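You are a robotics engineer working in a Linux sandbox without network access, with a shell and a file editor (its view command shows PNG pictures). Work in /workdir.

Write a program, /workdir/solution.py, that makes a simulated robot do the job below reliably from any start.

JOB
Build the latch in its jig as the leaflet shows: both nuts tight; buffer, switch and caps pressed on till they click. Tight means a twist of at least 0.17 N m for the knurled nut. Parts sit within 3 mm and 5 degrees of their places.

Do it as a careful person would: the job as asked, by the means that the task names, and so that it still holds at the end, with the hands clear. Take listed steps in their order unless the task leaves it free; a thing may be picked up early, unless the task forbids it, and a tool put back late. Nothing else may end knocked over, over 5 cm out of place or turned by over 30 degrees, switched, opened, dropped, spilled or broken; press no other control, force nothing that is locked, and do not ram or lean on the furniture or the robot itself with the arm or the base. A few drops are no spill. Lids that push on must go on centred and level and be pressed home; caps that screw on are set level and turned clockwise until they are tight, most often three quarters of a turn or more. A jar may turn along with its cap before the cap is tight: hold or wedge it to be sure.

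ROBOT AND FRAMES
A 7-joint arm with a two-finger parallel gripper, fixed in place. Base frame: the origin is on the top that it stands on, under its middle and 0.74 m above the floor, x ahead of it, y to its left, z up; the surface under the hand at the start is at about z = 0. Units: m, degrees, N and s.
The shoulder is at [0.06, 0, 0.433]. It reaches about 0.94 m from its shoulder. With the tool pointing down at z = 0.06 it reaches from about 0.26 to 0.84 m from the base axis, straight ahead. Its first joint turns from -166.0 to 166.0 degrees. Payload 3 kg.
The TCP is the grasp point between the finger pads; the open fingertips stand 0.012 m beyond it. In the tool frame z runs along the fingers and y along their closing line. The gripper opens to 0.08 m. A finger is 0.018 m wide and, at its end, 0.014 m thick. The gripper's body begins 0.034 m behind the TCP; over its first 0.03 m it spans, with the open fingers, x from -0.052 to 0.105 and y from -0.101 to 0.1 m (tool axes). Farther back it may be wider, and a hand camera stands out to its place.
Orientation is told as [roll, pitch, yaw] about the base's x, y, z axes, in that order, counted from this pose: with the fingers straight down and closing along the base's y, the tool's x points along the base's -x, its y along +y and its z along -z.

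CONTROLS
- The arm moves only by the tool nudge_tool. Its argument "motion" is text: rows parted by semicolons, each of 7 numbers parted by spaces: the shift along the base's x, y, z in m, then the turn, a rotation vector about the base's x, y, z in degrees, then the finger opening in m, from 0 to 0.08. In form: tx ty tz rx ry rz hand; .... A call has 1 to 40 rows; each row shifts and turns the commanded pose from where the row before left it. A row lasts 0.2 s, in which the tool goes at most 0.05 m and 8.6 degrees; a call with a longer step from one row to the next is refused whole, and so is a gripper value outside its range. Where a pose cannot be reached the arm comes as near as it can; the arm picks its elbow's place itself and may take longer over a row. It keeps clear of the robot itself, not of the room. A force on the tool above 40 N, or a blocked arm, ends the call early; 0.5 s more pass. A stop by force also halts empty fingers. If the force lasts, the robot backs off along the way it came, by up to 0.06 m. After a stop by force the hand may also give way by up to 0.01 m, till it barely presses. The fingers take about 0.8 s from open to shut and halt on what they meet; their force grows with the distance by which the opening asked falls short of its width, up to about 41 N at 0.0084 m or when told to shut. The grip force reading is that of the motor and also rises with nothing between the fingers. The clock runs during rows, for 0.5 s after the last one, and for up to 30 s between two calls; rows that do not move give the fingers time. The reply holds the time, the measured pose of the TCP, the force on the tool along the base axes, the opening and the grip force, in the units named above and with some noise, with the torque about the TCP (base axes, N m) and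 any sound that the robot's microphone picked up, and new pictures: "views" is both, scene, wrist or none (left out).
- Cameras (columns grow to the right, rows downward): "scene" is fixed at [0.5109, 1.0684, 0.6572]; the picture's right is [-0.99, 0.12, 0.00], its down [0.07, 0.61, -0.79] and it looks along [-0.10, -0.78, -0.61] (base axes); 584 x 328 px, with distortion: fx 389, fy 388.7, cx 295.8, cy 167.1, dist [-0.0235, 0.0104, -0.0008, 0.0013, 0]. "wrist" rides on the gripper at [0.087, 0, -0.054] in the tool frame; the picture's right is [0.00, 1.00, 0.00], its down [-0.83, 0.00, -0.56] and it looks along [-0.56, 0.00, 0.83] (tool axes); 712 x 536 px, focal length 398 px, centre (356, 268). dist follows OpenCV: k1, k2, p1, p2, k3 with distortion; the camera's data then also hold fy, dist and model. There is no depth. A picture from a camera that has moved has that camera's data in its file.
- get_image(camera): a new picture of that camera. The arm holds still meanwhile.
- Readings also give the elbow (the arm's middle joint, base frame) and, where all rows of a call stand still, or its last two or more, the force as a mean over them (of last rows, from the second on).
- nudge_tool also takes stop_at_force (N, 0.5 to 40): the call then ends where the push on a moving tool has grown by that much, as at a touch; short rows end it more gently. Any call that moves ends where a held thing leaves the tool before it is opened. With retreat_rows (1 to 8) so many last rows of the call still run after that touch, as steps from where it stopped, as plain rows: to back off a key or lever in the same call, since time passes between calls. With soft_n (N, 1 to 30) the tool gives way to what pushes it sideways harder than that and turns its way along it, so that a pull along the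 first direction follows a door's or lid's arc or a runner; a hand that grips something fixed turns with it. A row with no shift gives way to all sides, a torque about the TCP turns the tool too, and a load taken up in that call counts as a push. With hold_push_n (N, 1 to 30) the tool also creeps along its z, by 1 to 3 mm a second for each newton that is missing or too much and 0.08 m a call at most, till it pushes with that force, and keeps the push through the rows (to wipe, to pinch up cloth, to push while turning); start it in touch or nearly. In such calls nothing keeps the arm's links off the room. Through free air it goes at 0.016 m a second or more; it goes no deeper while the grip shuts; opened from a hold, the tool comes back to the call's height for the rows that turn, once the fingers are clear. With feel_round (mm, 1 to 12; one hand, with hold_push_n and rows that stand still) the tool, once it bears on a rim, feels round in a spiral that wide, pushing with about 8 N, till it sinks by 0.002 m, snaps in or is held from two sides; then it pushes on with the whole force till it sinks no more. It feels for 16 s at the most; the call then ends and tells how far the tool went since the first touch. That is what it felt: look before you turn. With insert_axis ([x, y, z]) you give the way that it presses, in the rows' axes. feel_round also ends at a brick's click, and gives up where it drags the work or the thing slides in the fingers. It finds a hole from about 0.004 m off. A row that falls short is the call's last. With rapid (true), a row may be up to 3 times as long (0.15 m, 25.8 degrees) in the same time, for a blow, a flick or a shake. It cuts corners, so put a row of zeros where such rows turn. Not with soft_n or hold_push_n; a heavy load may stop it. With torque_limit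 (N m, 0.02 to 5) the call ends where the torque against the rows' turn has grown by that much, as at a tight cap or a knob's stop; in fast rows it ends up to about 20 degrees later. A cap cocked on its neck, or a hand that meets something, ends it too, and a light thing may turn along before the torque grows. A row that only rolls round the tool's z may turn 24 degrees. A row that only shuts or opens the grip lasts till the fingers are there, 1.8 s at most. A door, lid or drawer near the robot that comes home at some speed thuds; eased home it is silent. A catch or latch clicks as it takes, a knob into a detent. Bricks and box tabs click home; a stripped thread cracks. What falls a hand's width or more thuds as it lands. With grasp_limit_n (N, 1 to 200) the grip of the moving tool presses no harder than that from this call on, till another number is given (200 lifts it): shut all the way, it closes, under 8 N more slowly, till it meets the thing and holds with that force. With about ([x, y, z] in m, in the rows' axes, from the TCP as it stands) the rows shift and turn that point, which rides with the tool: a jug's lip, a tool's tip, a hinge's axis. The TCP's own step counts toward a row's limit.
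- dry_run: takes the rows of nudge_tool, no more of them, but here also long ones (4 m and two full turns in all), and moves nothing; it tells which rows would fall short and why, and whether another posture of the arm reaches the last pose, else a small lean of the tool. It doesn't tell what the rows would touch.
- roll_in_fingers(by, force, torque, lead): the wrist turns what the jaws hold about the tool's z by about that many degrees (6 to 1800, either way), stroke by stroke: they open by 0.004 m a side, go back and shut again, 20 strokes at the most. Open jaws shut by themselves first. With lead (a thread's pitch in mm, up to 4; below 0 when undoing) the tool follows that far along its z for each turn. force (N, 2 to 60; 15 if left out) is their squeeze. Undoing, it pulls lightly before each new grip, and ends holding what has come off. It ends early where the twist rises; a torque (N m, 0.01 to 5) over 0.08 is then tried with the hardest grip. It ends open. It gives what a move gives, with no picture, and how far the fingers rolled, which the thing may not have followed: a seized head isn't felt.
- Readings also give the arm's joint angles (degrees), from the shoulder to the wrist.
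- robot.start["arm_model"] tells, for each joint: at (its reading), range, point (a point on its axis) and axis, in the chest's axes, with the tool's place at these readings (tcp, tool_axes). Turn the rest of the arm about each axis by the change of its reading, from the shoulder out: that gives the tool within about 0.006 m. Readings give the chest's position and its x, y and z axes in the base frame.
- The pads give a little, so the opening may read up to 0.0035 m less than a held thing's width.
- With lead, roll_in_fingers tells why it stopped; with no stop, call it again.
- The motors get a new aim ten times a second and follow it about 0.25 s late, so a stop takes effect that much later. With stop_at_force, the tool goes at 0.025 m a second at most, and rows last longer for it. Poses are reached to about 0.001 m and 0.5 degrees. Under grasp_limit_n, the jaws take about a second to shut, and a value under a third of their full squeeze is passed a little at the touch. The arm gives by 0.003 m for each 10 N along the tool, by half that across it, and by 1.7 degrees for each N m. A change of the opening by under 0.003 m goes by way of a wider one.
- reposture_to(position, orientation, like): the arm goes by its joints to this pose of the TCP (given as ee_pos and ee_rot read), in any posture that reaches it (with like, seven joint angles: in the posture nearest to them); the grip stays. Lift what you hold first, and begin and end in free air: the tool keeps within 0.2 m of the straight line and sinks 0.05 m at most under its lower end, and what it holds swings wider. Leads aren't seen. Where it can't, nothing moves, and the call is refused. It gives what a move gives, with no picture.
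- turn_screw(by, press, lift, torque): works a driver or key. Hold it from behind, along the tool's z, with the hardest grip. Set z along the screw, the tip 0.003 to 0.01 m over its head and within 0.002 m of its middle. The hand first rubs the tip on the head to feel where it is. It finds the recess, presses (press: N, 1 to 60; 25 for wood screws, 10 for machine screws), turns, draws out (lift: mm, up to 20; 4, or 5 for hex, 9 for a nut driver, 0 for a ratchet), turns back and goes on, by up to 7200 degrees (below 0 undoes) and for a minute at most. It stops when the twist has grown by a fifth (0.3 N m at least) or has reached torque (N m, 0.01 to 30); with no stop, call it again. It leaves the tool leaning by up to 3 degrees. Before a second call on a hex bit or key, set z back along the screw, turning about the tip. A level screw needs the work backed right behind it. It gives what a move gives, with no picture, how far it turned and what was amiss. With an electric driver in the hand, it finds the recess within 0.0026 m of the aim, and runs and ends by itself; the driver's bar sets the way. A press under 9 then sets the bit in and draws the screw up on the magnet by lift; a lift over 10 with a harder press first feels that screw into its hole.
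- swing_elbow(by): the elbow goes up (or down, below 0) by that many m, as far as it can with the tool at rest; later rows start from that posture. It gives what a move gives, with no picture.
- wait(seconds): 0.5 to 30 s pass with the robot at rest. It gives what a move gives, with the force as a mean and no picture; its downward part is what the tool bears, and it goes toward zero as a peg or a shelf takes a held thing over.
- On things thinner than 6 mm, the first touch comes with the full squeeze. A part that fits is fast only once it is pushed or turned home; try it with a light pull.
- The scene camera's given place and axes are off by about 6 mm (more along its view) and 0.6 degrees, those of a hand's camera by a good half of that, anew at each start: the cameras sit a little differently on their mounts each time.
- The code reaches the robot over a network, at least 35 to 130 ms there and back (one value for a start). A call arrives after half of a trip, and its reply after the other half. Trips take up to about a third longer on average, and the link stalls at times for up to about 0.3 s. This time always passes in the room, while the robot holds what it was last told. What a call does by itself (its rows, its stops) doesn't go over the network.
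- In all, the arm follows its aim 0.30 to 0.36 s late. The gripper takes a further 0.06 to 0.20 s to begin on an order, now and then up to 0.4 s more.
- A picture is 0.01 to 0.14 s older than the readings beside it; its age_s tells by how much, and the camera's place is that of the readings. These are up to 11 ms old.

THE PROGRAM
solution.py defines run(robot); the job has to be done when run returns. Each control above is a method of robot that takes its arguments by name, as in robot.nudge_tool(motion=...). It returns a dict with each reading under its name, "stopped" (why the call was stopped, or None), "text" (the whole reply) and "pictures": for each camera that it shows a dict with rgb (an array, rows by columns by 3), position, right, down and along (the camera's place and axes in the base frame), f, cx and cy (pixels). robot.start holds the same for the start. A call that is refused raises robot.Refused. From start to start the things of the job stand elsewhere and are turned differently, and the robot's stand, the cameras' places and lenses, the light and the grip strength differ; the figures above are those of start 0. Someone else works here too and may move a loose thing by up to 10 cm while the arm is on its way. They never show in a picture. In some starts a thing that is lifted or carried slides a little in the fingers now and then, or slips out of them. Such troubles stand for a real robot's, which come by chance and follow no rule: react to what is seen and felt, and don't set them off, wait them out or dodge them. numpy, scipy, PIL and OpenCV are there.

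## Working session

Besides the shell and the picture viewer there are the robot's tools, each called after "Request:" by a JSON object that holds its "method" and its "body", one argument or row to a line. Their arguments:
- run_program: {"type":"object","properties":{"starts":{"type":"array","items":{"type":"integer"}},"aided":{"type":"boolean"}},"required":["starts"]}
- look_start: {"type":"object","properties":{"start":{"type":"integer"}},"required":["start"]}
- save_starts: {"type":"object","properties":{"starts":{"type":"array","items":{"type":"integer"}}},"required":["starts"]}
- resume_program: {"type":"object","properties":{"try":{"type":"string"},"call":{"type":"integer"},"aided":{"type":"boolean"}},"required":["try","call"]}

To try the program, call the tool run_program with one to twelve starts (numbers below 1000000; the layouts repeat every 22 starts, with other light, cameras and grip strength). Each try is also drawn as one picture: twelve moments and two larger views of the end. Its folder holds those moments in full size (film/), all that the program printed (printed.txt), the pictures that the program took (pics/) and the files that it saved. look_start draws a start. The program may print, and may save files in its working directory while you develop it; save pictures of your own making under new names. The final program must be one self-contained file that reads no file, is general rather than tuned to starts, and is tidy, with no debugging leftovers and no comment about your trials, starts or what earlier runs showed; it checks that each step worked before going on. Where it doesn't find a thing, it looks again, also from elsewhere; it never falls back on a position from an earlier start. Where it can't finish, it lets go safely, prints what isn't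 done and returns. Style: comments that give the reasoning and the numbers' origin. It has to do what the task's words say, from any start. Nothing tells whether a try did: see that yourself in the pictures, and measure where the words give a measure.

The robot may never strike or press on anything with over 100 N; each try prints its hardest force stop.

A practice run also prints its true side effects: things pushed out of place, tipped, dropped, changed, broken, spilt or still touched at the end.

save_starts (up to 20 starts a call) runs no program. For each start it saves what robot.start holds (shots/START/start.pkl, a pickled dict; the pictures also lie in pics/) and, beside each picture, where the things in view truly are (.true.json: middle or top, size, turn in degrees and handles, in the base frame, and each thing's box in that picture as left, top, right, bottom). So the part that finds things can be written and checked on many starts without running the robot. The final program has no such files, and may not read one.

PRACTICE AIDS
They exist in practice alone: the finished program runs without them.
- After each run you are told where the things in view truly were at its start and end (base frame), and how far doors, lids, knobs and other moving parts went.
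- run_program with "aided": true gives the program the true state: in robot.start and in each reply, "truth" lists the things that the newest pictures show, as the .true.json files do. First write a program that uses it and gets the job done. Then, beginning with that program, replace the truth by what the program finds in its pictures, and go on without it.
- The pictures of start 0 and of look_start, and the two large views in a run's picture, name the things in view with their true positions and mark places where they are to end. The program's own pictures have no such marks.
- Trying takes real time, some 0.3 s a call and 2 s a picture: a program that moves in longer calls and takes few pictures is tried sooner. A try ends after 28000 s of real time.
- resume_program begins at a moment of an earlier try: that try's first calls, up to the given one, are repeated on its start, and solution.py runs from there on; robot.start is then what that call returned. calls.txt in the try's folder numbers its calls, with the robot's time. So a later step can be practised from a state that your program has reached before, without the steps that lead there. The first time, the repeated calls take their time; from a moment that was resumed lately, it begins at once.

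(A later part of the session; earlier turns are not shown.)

Request:
{"method": "run_program", "body": {
  "starts": [23,24,25,29,30,31,33,35,38,40,41,43]
}}

```text
start 23: the program ran to its end; ended at 1037 s after 523 calls; force stops 0; side effects: none; picture: runs/019_start23/film.png
truly, at the start (base frame, m): back plate middle [0.343, 0.656, 0.019], turned 90.0 degrees; forked claw middle [0.216, 0.25, 0.005], turned -84.0 degrees; pawl middle [0.122, 0.453, 0.014], turned 93.0 degrees; flanged bush middle [0.171, 0.501, 0.01], turned 94.0 degrees; coil spring middle [0.393, 0.473, 0.004], turned 39.0 degrees; spacer sleeve middle [0.483, 0.635, 0.01], turned 112.0 degrees; flanged bush middle [0.219, 0.612, 0.01], turned 119.0 degrees; coil spring middle [0.35, 0.374, 0.004], turned 110.0 degrees; spacer sleeve middle [0.405, 0.543, 0.01], turned -65.0 degrees; cover plate middle [0.374, 0.221, 0.01], turned -122.0 degrees; release lever middle [0.189, 0.127, 0.011], turned 93.0 degrees; rubber buffer middle [0.366, 0.539, 0.008], turned -142.0 degrees; sensor switch middle [0.409, 0.709, 0.008], turned 132.0 degrees; knurled nut middle [0.389, 0.1, 0.008], turned -155.0 degrees; push cap middle [0.155, 0.249, 0.007], turned -59.0 degrees; knurled nut middle [0.429, 0.026, 0.008], turned -141.0 degrees
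truly, at the end (base frame, m): back plate middle [0.28, 0.4, 0.039], turned -90.0 degrees; forked claw middle [0.275, 0.416, 0.029], turned -89.0 degrees; pawl middle [0.281, 0.375, 0.039], turned -90.0 degrees; spacer sleeve middle [0.266, 0.34, 0.033], turned 147.0 degrees; cover plate middle [0.28, 0.4, 0.053], turned -91.0 degrees; release lever middle [0.293, 0.364, 0.056], turned -91.0 degrees; sensor switch middle [0.263, 0.456, 0.031], turned 90.0 degrees; knurled nut middle [0.266, 0.34, 0.053], turned -139.0 degrees; push cap middle [0.282, 0.428, 0.054], turned 102.0 degrees; knurled nut middle [0.289, 0.461, 0.053], turned 15.0 degrees; push cap middle [0.286, 0.37, 0.057], turned 140.0 degrees; leaflet middle [0.587, 0.38, 0.133], turned -83.0 degrees

start 24: the program ran to its end; ended at 317 s after 169 calls; force stops 0; side effects: none; picture: runs/019_start24/film.png
truly, at the start (base frame, m): back plate middle [0.793, 0.396, 0.019], turned 132.0 degrees; forked claw middle [0.15, 0.23, 0.005], turned 23.0 degrees; pawl middle [0.179, -0.083, 0.014], turned -67.0 degrees; flanged bush middle [0.486, 0.4, 0.01], turned -152.0 degrees; coil spring middle [0.27, 0.161, 0.004], turned -96.0 degrees; spacer sleeve middle [0.394, 0.118, 0.01], turned 129.0 degrees; flanged bush middle [0.703, 0.336, 0.01], turned -148.0 degrees; coil spring middle [0.344, 0.126, 0.004], turned -130.0 degrees; spacer sleeve middle [0.46, 0.338, 0.01], turned 97.0 degrees; cover plate middle [0.406, 0.007, 0.01], turned 61.0 degrees; release lever middle [0.379, -0.152, 0.011], turned 14.0 degrees; rubber buffer middle [0.341, 0.321, 0.008], turned -168.0 degrees; sensor switch middle [0.533, 0.492, 0.008], turned -115.0 degrees; knurled nut middle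 [0.368, 0.268, 0.008], turned -3.0 degrees; push cap middle [0.643, 0.238, 0.007], turned 138.0 degrees; knurled nut middle [0.284, 0.276, 0.008], turned -80.0 degrees
truly, at the end (base frame, m): back plate middle [0.481, 0.226, 0.039], turned -135.0 degrees; forked claw middle [0.15, 0.23, 0.005], turned 23.0 degrees; pawl middle [0.179, -0.083, 0.014], turned -67.0 degrees; flanged bush middle [0.502, 0.244, 0.033], turned -78.0 degrees; coil spring middle [0.27, 0.161, 0.004], turned -96.0 degrees; spacer sleeve middle [0.394, 0.118, 0.01], turned 129.0 degrees; flanged bush middle [0.464, 0.201, 0.033], turned 74.0 degrees; coil spring middle [0.344, 0.126, 0.004], turned -130.0 degrees; spacer sleeve middle [0.46, 0.338, 0.01], turned 97.0 degrees; cover plate middle [0.406, 0.007, 0.01], turned 61.0 degrees; rubber buffer middle [0.496, 0.217, 0.031], turned -7.0 degrees; sensor switch middle [0.509, 0.278, 0.031], turned -135.0 degrees; knurled nut middle [0.368, 0.268, 0.008], turned -3.0 degrees; push cap middle [0.643, 0.238, 0.007], turned 138.0 degrees; knurled nut middle [0.284, 0.276, 0.008], turned -80.0 degrees; push cap middle [0.316, 0.05, 0.007], turned -92.0 degrees
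gave up the forked claw cannot be reached

start 25: the program ran to its end; ended at 1167 s after 560 calls; force stops 0; side effects: none; picture: runs/019_start25/film.png
truly, at the start (base frame, m): back plate middle [0.133, 0.764, 0.019], turned -87.0 degrees; forked claw middle [0.147, 0.239, 0.005], turned -65.0 degrees; pawl middle [0.014, 0.233, 0.014], turned 120.0 degrees; flanged bush middle [0.011, 0.662, 0.01], turned -176.0 degrees; coil spring middle [0.335, 0.354, 0.004], turned -68.0 degrees; spacer sleeve middle [0.103, 0.623, 0.01], turned 18.0 degrees; flanged bush middle [0.228, 0.644, 0.01], turned 56.0 degrees; coil spring middle [0.05, 0.548, 0.004], turned 116.0 degrees; spacer sleeve middle [0.349, 0.569, 0.01], turned -11.0 degrees; cover plate middle [0.287, 0.474, 0.01], turned 91.0 degrees; release lever middle [0.097, 0.374, 0.011], turned 152.0 degrees; rubber buffer middle [0.047, 0.497, 0.008], turned -35.0 degrees; sensor switch middle [0.053, 0.633, 0.008], turned 178.0 degrees; knurled nut middle [-0.085, 0.379, 0.008], turned 147.0 degrees; push cap middle [-0.031, 0.527, 0.007], turned -102.0 degrees; knurled nut middle [0.422, 0.119, 0.008], turned 55.0 degrees
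truly, at the end (base frame, m): back plate middle [0.18, 0.5, 0.039], turned -90.0 degrees; forked claw middle [0.175, 0.516, 0.029], turned -89.0 degrees; pawl middle [0.014, 0.233, 0.014], turned 120.0 degrees; flanged bush middle [0.186, 0.47, 0.033], turned 77.0 degrees; coil spring middle [0.335, 0.354, 0.004], turned -68.0 degrees; spacer sleeve middle [0.048, 0.701, 0.01], turned 6.0 degrees; flanged bush middle [0.182, 0.528, 0.033], turned 16.0 degrees; coil spring middle [0.05, 0.548, 0.004], turned 116.0 degrees; spacer sleeve middle [0.349, 0.569, 0.01], turned -11.0 degrees; cover plate middle [0.287, 0.474, 0.01], turned 91.0 degrees; release lever middle [0.097, 0.374, 0.011], turned 152.0 degrees; rubber buffer middle [0.197, 0.504, 0.031], turned 1.0 degrees; sensor switch middle [0.163, 0.556, 0.031], turned 90.0 degrees; knurled nut middle [-0.085, 0.379, 0.008], turned 147.0 degrees; push cap middle [-0.031, 0.527, 0.007], turned -102.0 degrees; knurled nut middle [0.422, 0.119, 0.008], turned 55.0 degrees
gave up the pawl could not be picked up

start 29: the program ran to its end; ended at 945 s after 483 calls; force stops 0; side effects: none; picture: runs/019_start29/film.png
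truly, at the start (base frame, m): back plate middle [0.713, 0.46, 0.019], turned -75.0 degrees; forked claw middle [0.595, 0.099, 0.005], turned -91.0 degrees; pawl middle [0.414, -0.02, 0.014], turned 92.0 degrees; flanged bush middle [0.286, 0.178, 0.01], turned -139.0 degrees; coil spring middle [0.182, -0.154, 0.004], turned 57.0 degrees; spacer sleeve middle [0.786, 0.248, 0.01], turned -87.0 degrees; flanged bush middle [0.508, 0.312, 0.01], turned -147.0 degrees; coil spring middle [0.424, -0.158, 0.004], turned -152.0 degrees; spacer sleeve middle [0.382, 0.191, 0.01], turned 29.0 degrees; cover plate middle [0.304, -0.039, 0.01], turned -37.0 degrees; release lever middle [0.218, 0.144, 0.011], turned -159.0 degrees; rubber buffer middle [0.45, 0.235, 0.008], turned -87.0 degrees; sensor switch middle [0.392, 0.445, 0.008], turned 101.0 degrees; knurled nut middle [0.201, -0.052, 0.008], turned 113.0 degrees; push cap middle [0.291, 0.253, 0.007], turned 78.0 degrees; knurled nut middle [0.329, 0.15, 0.008], turned -56.0 degrees
truly, at the end (base frame, m): back plate middle [0.481, 0.156, 0.039], turned -135.0 degrees; forked claw middle [0.489, 0.171, 0.029], turned -136.0 degrees; pawl middle [0.463, 0.137, 0.039], turned -137.0 degrees; spacer sleeve middle [0.429, 0.123, 0.033], turned -88.0 degrees; spacer sleeve middle [0.53, 0.192, 0.033], turned 48.0 degrees; cover plate middle [0.481, 0.156, 0.053], turned -136.0 degrees; release lever middle [0.465, 0.121, 0.056], turned -136.0 degrees; sensor switch middle [0.509, 0.207, 0.031], turned 44.0 degrees; knurled nut middle [0.531, 0.192, 0.053], turned -104.0 degrees; push cap middle [0.464, 0.13, 0.057], turned 23.0 degrees; knurled nut middle [0.429, 0.123, 0.053], turned -80.0 degrees; push cap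 middle [0.502, 0.174, 0.054], turned 0.0 degrees; leaflet middle [0.704, -0.042, 0.133], turned -138.0 degrees

start 30: the program ran to its end; ended at 1028 s after 542 calls; force stops 0; side effects: none; picture: runs/019_start30/film.png
truly, at the start (base frame, m): back plate middle [0.723, 0.156, 0.019], turned -106.0 degrees; forked claw middle [0.342, 0.237, 0.005], turned -15.0 degrees; pawl middle [0.297, -0.161, 0.014], turned 143.0 degrees; flanged bush middle [0.599, 0.088, 0.01], turned -163.0 degrees; coil spring middle [0.399, 0.168, 0.004], turned -25.0 degrees; spacer sleeve middle [0.461, 0.161, 0.01], turned 165.0 degrees; flanged bush middle [0.65, 0.233, 0.01], turned 106.0 degrees; coil spring middle [0.528, -0.045, 0.004], turned 139.0 degrees; spacer sleeve middle [0.56, 0.357, 0.01], turned -146.0 degrees; cover plate middle [0.437, -0.059, 0.01], turned 146.0 degrees; release lever middle [0.188, -0.111, 0.011], turned -177.0 degrees; rubber buffer middle [0.692, 0.258, 0.008], turned 128.0 degrees; sensor switch middle [0.596, 0.278, 0.008], turned -49.0 degrees; knurled nut middle [0.329, -0.089, 0.008], turned 14.0 degrees; push cap middle [0.63, 0.059, 0.007], turned -95.0 degrees; knurled nut middle [0.183, -0.283, 0.008], turned 34.0 degrees
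truly, at the end (base frame, m): back plate middle [0.481, 0.085, 0.039], turned -135.0 degrees; forked claw middle [0.488, 0.1, 0.029], turned -136.0 degrees; pawl middle [0.464, 0.066, 0.039], turned -136.0 degrees; cover plate middle [0.48, 0.085, 0.053], turned -135.0 degrees; release lever middle [0.465, 0.049, 0.056], turned -135.0 degrees; sensor switch middle [0.509, 0.136, 0.031], turned -135.0 degrees; knurled nut middle [0.429, 0.052, 0.053], turned 22.0 degrees; push cap middle [0.502, 0.103, 0.054], turned -115.0 degrees; knurled nut middle [0.531, 0.121, 0.053], turned -152.0 degrees; push cap middle [0.464, 0.059, 0.057], turned 170.0 degrees; leaflet middle [0.615, -0.202, 0.133], turned -143.0 degrees

start 31: the program ran to its end; ended at 1500 s after 866 calls; force stops 0; side effects: none; picture: runs/019_start31/film.png
truly, at the start (base frame, m): back plate middle [0.743, 0.23, 0.019], turned 112.0 degrees; forked claw middle [0.365, 0.067, 0.005], turned 82.0 degrees; pawl middle [0.252, 0.053, 0.014], turned 123.0 degrees; flanged bush middle [0.467, 0.262, 0.01], turned 15.0 degrees; coil spring middle [0.461, -0.187, 0.004], turned 132.0 degrees; spacer sleeve middle [0.486, 0.215, 0.01], turned 174.0 degrees; flanged bush middle [0.542, 0.355, 0.01], turned -168.0 degrees; coil spring middle [0.28, 0.244, 0.004], turned -171.0 degrees; spacer sleeve middle [0.835, 0.297, 0.01], turned -98.0 degrees; cover plate middle [0.447, -0.032, 0.01], turned 125.0 degrees; release lever middle [0.273, -0.132, 0.011], turned -6.0 degrees; rubber buffer middle [0.637, 0.05, 0.008], turned -163.0 degrees; sensor switch middle [0.81, 0.379, 0.008], turned -63.0 degrees; knurled nut middle [0.41, 0.241, 0.008], turned 115.0 degrees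; push cap middle [0.599, 0.002, 0.007], turned 129.0 degrees; knurled nut middle [0.233, -0.204, 0.008], turned -6.0 degrees
truly, at the end (base frame, m): back plate middle [0.551, 0.156, 0.039], turned -135.0 degrees; forked claw middle [0.558, 0.171, 0.029], turned -134.0 degrees; cover plate middle [0.551, 0.156, 0.053], turned -135.0 degrees; release lever middle [0.273, -0.132, 0.011], turned -6.0 degrees; sensor switch middle [0.579, 0.208, 0.031], turned -134.0 degrees; knurled nut middle [0.471, 0.237, 0.008], turned 14.0 degrees; push cap middle [0.599, 0.002, 0.007], turned 129.0 degrees; knurled nut middle [0.601, 0.193, 0.053], turned 161.0 degrees; push cap middle [0.29, 0.136, 0.007], turned 105.0 degrees; leaflet middle [0.762, -0.04, 0.133], turned -138.0 degrees
gave up the knurled nut did not go on

start 33: the program ran to its end; ended at 695 s after 427 calls; force stops 0; side effects: none; picture: runs/019_start33/film.png
truly, at the start (base frame, m): back plate middle [0.384, 0.69, 0.019], turned -48.0 degrees; forked claw middle [0.201, 0.253, 0.005], turned 175.0 degrees; pawl middle [0.185, 0.153, 0.014], turned -9.0 degrees; flanged bush middle [0.194, 0.583, 0.01], turned -139.0 degrees; coil spring middle [0.278, 0.053, 0.004], turned 3.0 degrees; spacer sleeve middle [0.18, 0.461, 0.01], turned -1.0 degrees; flanged bush middle [0.088, 0.502, 0.01], turned -108.0 degrees; coil spring middle [0.086, 0.421, 0.004], turned 128.0 degrees; spacer sleeve middle [0.275, 0.598, 0.01], turned -132.0 degrees; cover plate middle [0.364, 0.172, 0.01], turned -88.0 degrees; release lever middle [0.336, -0.07, 0.011], turned 57.0 degrees; rubber buffer middle [0.175, 0.366, 0.008], turned -151.0 degrees; sensor switch middle [0.352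, 0.556, 0.008], turned 175.0 degrees; knurled nut middle [0.388, 0.431, 0.008], turned 15.0 degrees; push cap middle [0.454, 0.402, 0.007], turned -69.0 degrees; push cap middle [0.284, 0.562, 0.007], turned -68.0 degrees
truly, at the end (base frame, m): back plate middle [0.28, 0.4, 0.039], turned -90.0 degrees; forked claw middle [0.274, 0.416, 0.029], turned -90.0 degrees; pawl middle [0.185, 0.153, 0.014], turned -9.0 degrees; flanged bush middle [0.282, 0.428, 0.033], turned -70.0 degrees; spacer sleeve middle [0.18, 0.461, 0.01], turned -1.0 degrees; flanged bush middle [0.286, 0.371, 0.033], turned 167.0 degrees; coil spring middle [0.086, 0.421, 0.004], turned 128.0 degrees; spacer sleeve middle [0.275, 0.598, 0.01], turned -132.0 degrees; cover plate middle [0.364, 0.172, 0.01], turned -88.0 degrees; rubber buffer middle [0.297, 0.404, 0.031], turned -161.0 degrees; sensor switch middle [0.263, 0.456, 0.031], turned 90.0 degrees; knurled nut middle [0.388, 0.431, 0.008], turned 15.0 degrees; push cap middle [0.454, 0.402, 0.007], turned -69.0 degrees; knurled nut middle [0.411, -0.005, 0.008], turned -60.0 degrees; push cap middle [0.284, 0.562, 0.007], turned -68.0 degrees
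gave up the pawl could not be picked up

start 35: the program ran to its end; ended at 1116 s after 678 calls; force stops 0; side effects: none; picture: runs/019_start35/film.png
truly, at the start (base frame, m): back plate middle [0.248, 0.321, 0.019], turned 152.0 degrees; forked claw middle [0.649, 0.124, 0.005], turned -162.0 degrees; pawl middle [0.866, 0.231, 0.014], turned -27.0 degrees; flanged bush middle [0.337, 0.133, 0.01], turned -35.0 degrees; coil spring middle [0.472, 0.327, 0.004], turned -75.0 degrees; spacer sleeve middle [0.137, 0.22, 0.01], turned -154.0 degrees; flanged bush middle [0.296, 0.168, 0.01], turned -90.0 degrees; coil spring middle [0.572, 0.319, 0.004], turned -40.0 degrees; spacer sleeve middle [0.389, 0.053, 0.01], turned -7.0 degrees; cover plate middle [0.697, 0.267, 0.01], turned -17.0 degrees; release lever middle [0.855, 0.144, 0.011], turned -94.0 degrees; sensor switch middle [0.365, 0.337, 0.008], turned -55.0 degrees; knurled nut middle [0.816, 0.065, 0.008], turned 157.0 degrees; push cap middle [0.743, 0.1, 0.007], turned 34.0 degrees; knurled nut middle [0.534, 0.042, 0.008], turned -32.0 degrees; push cap middle [0.296, 0.112, 0.007], turned 50.0 degrees
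truly, at the end (base frame, m): back plate middle [0.45, 0.23, 0.039], turned 0.0 degrees; forked claw middle [0.434, 0.224, 0.029], turned 0.0 degrees; pawl middle [0.476, 0.231, 0.039], turned 0.0 degrees; coil spring middle [0.423, 0.231, 0.039], turned -50.0 degrees; spacer sleeve middle [0.39, 0.238, 0.033], turned 98.0 degrees; cover plate middle [0.697, 0.267, 0.01], turned -17.0 degrees; release lever middle [0.855, 0.144, 0.011], turned -94.0 degrees; sensor switch middle [0.394, 0.213, 0.031], turned 0.0 degrees; knurled nut middle [0.816, 0.065, 0.008], turned 157.0 degrees; push cap middle [0.743, 0.1, 0.007], turned 34.0 degrees; knurled nut middle [0.534, 0.042, 0.008], turned -32.0 degrees; push cap middle [0.296, 0.112, 0.007], turned 50.0 degrees
gave up the spacer sleeve could not be picked up

start 38: the program ran to its end; ended at 58 s after 30 calls; force stops 0; side effects: latch back is still touched; picture: runs/019_start38/film.png
truly, at the start (base frame, m): back plate middle [0.193, 0.105, 0.019], turned 140.0 degrees; forked claw middle [0.371, -0.367, 0.005], turned 146.0 degrees; pawl middle [0.556, -0.204, 0.014], turned -16.0 degrees; flanged bush middle [0.429, 0.057, 0.01], turned 23.0 degrees; coil spring middle [0.308, 0.041, 0.004], turned -105.0 degrees; spacer sleeve middle [0.463, 0.017, 0.01], turned 46.0 degrees; flanged bush middle [0.496, -0.013, 0.01], turned 140.0 degrees; coil spring middle [0.236, -0.147, 0.004], turned 123.0 degrees; spacer sleeve middle [0.281, -0.091, 0.01], turned 31.0 degrees; cover plate middle [0.542, -0.454, 0.01], turned 81.0 degrees; release lever middle [0.644, -0.248, 0.011], turned 166.0 degrees; rubber buffer middle [0.32, 0.119, 0.008], turned 74.0 degrees; sensor switch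 middle [0.535, -0.081, 0.008], turned 76.0 degrees; knurled nut middle [0.6, -0.115, 0.008], turned 138.0 degrees; push cap middle [0.338, -0.218, 0.007], turned -171.0 degrees; knurled nut middle [0.78, -0.407, 0.008], turned 116.0 degrees
truly, at the end (base frame, m): back plate middle [0.193, 0.106, 0.048], turned 140.0 degrees; forked claw middle [0.371, -0.367, 0.005], turned 146.0 degrees; pawl middle [0.556, -0.204, 0.014], turned -16.0 degrees; flanged bush middle [0.429, 0.057, 0.01], turned 23.0 degrees; coil spring middle [0.308, 0.041, 0.004], turned -105.0 degrees; spacer sleeve middle [0.463, 0.017, 0.01], turned 46.0 degrees; flanged bush middle [0.496, -0.013, 0.01], turned 140.0 degrees; coil spring middle [0.236, -0.147, 0.004], turned 123.0 degrees; spacer sleeve middle [0.281, -0.091, 0.01], turned 31.0 degrees; cover plate middle [0.542, -0.454, 0.01], turned 81.0 degrees; release lever middle [0.644, -0.248, 0.011], turned 166.0 degrees; rubber buffer middle [0.32, 0.119, 0.008], turned 74.0 degrees; sensor switch middle [0.535, -0.081, 0.008], turned 76.0 degrees; knurled nut middle [0.6, -0.115, 0.008], turned 138.0 degrees; push cap middle [0.338, -0.218, 0.007], turned -171.0 degrees; knurled nut middle [0.78, -0.407, 0.008], turned 116.0 degrees
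gave up there is no room to put the back plate down

start 40: the program ran to its end; ended at 4245 s after 2027 calls; force stops 0; side effects: none; picture: runs/019_start40/film.png
truly, at the start (base frame, m): back plate middle [0.834, 0.34, 0.019], turned 131.0 degrees; forked claw middle [0.363, 0.046, 0.005], turned -11.0 degrees; pawl middle [0.208, -0.121, 0.014], turned -46.0 degrees; flanged bush middle [0.323, 0.339, 0.01], turned -115.0 degrees; coil spring middle [0.352, 0.294, 0.004], turned 55.0 degrees; spacer sleeve middle [0.585, 0.345, 0.01], turned -58.0 degrees; flanged bush middle [0.411, 0.399, 0.01], turned -51.0 degrees; coil spring middle [0.195, 0.114, 0.004], turned -114.0 degrees; spacer sleeve middle [0.466, 0.361, 0.01], turned 41.0 degrees; cover plate middle [0.394, -0.148, 0.01], turned -92.0 degrees; release lever middle [0.245, 0.311, 0.011], turned 59.0 degrees; rubber buffer middle [0.597, 0.137, 0.008], turned -52.0 degrees; sensor switch middle [0.554, 0.134, 0.008], turned 128.0 degrees; knurled nut middle [0.2, 0.02, 0.008], turned 80.0 degrees; push cap middle [0.657, 0.329, 0.007], turned 23.0 degrees; knurled nut middle [0.471, 0.083, 0.008], turned 147.0 degrees
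truly, at the end (base frame, m): back plate middle [0.481, 0.226, 0.039], turned -135.0 degrees; forked claw middle [0.489, 0.242, 0.029], turned -135.0 degrees; flanged bush middle [0.503, 0.245, 0.033], turned -51.0 degrees; coil spring middle [0.503, 0.245, 0.039], turned 40.0 degrees; spacer sleeve middle [0.531, 0.263, 0.033], turned -25.0 degrees; spacer sleeve middle [0.491, 0.349, 0.007], turned 101.0 degrees; cover plate middle [0.394, -0.148, 0.01], turned -92.0 degrees; release lever middle [0.245, 0.311, 0.011], turned 59.0 degrees; rubber buffer middle [0.496, 0.217, 0.031], turned -88.0 degrees; sensor switch middle [0.509, 0.278, 0.031], turned -135.0 degrees; push cap middle [0.657, 0.329, 0.007], turned 23.0 degrees; knurled nut middle [0.471, 0.083, 0.008], turned 147.0 degrees; push cap middle [0.324, 0.448, 0.007], turned 89.0 degrees; leaflet middle [0.715, 0.023, 0.133], turned -142.0 degrees
gave up the spacer sleeve could not be picked up

start 41: the program ran to its end; ended at 6627 s after 3193 calls; force stops 0; side effects: none; picture: runs/019_start41/film.png
truly, at the start (base frame, m): back plate middle [0.773, 0.267, 0.019], turned -116.0 degrees; forked claw middle [0.222, -0.088, 0.005], turned 23.0 degrees; pawl middle [0.433, 0.253, 0.014], turned 143.0 degrees; flanged bush middle [0.669, 0.153, 0.01], turned -4.0 degrees; coil spring middle [0.321, 0.163, 0.004], turned 165.0 degrees; spacer sleeve middle [0.844, 0.119, 0.01], turned -30.0 degrees; flanged bush middle [0.57, 0.375, 0.01], turned -95.0 degrees; coil spring middle [0.583, 0.01, 0.004], turned 150.0 degrees; spacer sleeve middle [0.673, 0.326, 0.01], turned 169.0 degrees; cover plate middle [0.45, -0.009, 0.01], turned -157.0 degrees; release lever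 middle [0.332, -0.146, 0.011], turned 162.0 degrees; rubber buffer middle [0.642, 0.273, 0.008], turned 87.0 degrees; sensor switch middle [0.652, 0.442, 0.008], turned 124.0 degrees; knurled nut middle [0.372, 0.064, 0.008], turned 32.0 degrees; push cap middle [0.726, 0.329, 0.007], turned -136.0 degrees; knurled nut middle [0.324, -0.055, 0.008], turned -172.0 degrees
truly, at the end (base frame, m): back plate middle [0.552, 0.155, 0.039], turned -135.0 degrees; forked claw middle [0.559, 0.17, 0.029], turned -135.0 degrees; pawl middle [0.534, 0.136, 0.039], turned -137.0 degrees; coil spring middle [0.572, 0.173, 0.038], turned -149.0 degrees; spacer sleeve middle [0.5, 0.123, 0.033], turned -44.0 degrees; cover plate middle [0.552, 0.156, 0.053], turned -136.0 degrees; release lever middle [0.332, -0.146, 0.011], turned 162.0 degrees; knurled nut middle [0.358, 0.071, 0.013], turned 63.0 degrees; push cap middle [0.726, 0.329, 0.007], turned -136.0 degrees; knurled nut middle [0.601, 0.192, 0.053], turned -66.0 degrees; push cap middle [0.482, 0.345, 0.007], turned -113.0 degrees; leaflet middle [0.685, -0.143, 0.133], turned -151.0 degrees
gave up the knurled nut could not be picked up

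start 43: the program ran to its end; ended at 96 s after 47 calls; force stops 0; side effects: latch back is still touched; picture: runs/019_start43/film.png
truly, at the start (base frame, m): back plate middle [0.781, 0.394, 0.019], turned 123.0 degrees; forked claw middle [0.505, 0.35, 0.005], turned 5.0 degrees; pawl middle [0.362, 0.269, 0.014], turned 10.0 degrees; flanged bush middle [0.676, 0.31, 0.01], turned -149.0 degrees; coil spring middle [0.391, 0.202, 0.004], turned 130.0 degrees; spacer sleeve middle [0.427, 0.465, 0.01], turned 145.0 degrees; flanged bush middle [0.427, 0.33, 0.01], turned 50.0 degrees; coil spring middle [0.249, 0.334, 0.004], turned -39.0 degrees; spacer sleeve middle [0.611, 0.422, 0.01], turned 81.0 degrees; cover plate middle [0.359, -0.066, 0.01], turned -61.0 degrees; release lever middle [0.179, 0.046, 0.011], turned 31.0 degrees; rubber buffer middle [0.428, 0.417, 0.008], turned -141.0 degrees; sensor switch middle [0.592, 0.137, 0.008], turned -93.0 degrees; knurled nut middle [0.305, -0.149, 0.008], turned -113.0 degrees; push cap middle [0.577, 0.551, 0.007], turned -81.0 degrees; knurled nut middle [0.439, 0.116, 0.008], turned 44.0 degrees
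truly, at the end (base frame, m): back plate middle [0.782, 0.394, 0.047], turned 123.0 degrees; forked claw middle [0.505, 0.35, 0.005], turned 5.0 degrees; pawl middle [0.362, 0.269, 0.014], turned 10.0 degrees; coil spring middle [0.391, 0.202, 0.004], turned 130.0 degrees; spacer sleeve middle [0.427, 0.465, 0.01], turned 145.0 degrees; flanged bush middle [0.427, 0.33, 0.01], turned 50.0 degrees; coil spring middle [0.249, 0.334, 0.004], turned -39.0 degrees; spacer sleeve middle [0.611, 0.422, 0.01], turned 81.0 degrees; cover plate middle [0.359, -0.066, 0.01], turned -61.0 degrees; release lever middle [0.179, 0.046, 0.011], turned 31.0 degrees; rubber buffer middle [0.428, 0.417, 0.008], turned -141.0 degrees; knurled nut middle [0.305, -0.149, 0.008], turned -113.0 degrees; push cap middle [0.577, 0.551, 0.007], turned -81.0 degrees; push cap middle [0.461, 0.282, 0.007], turned -122.0 degrees; leaflet middle [0.716, 0.036, 0.133], turned -139.0 degrees
gave up there is no room to put the back plate down
```

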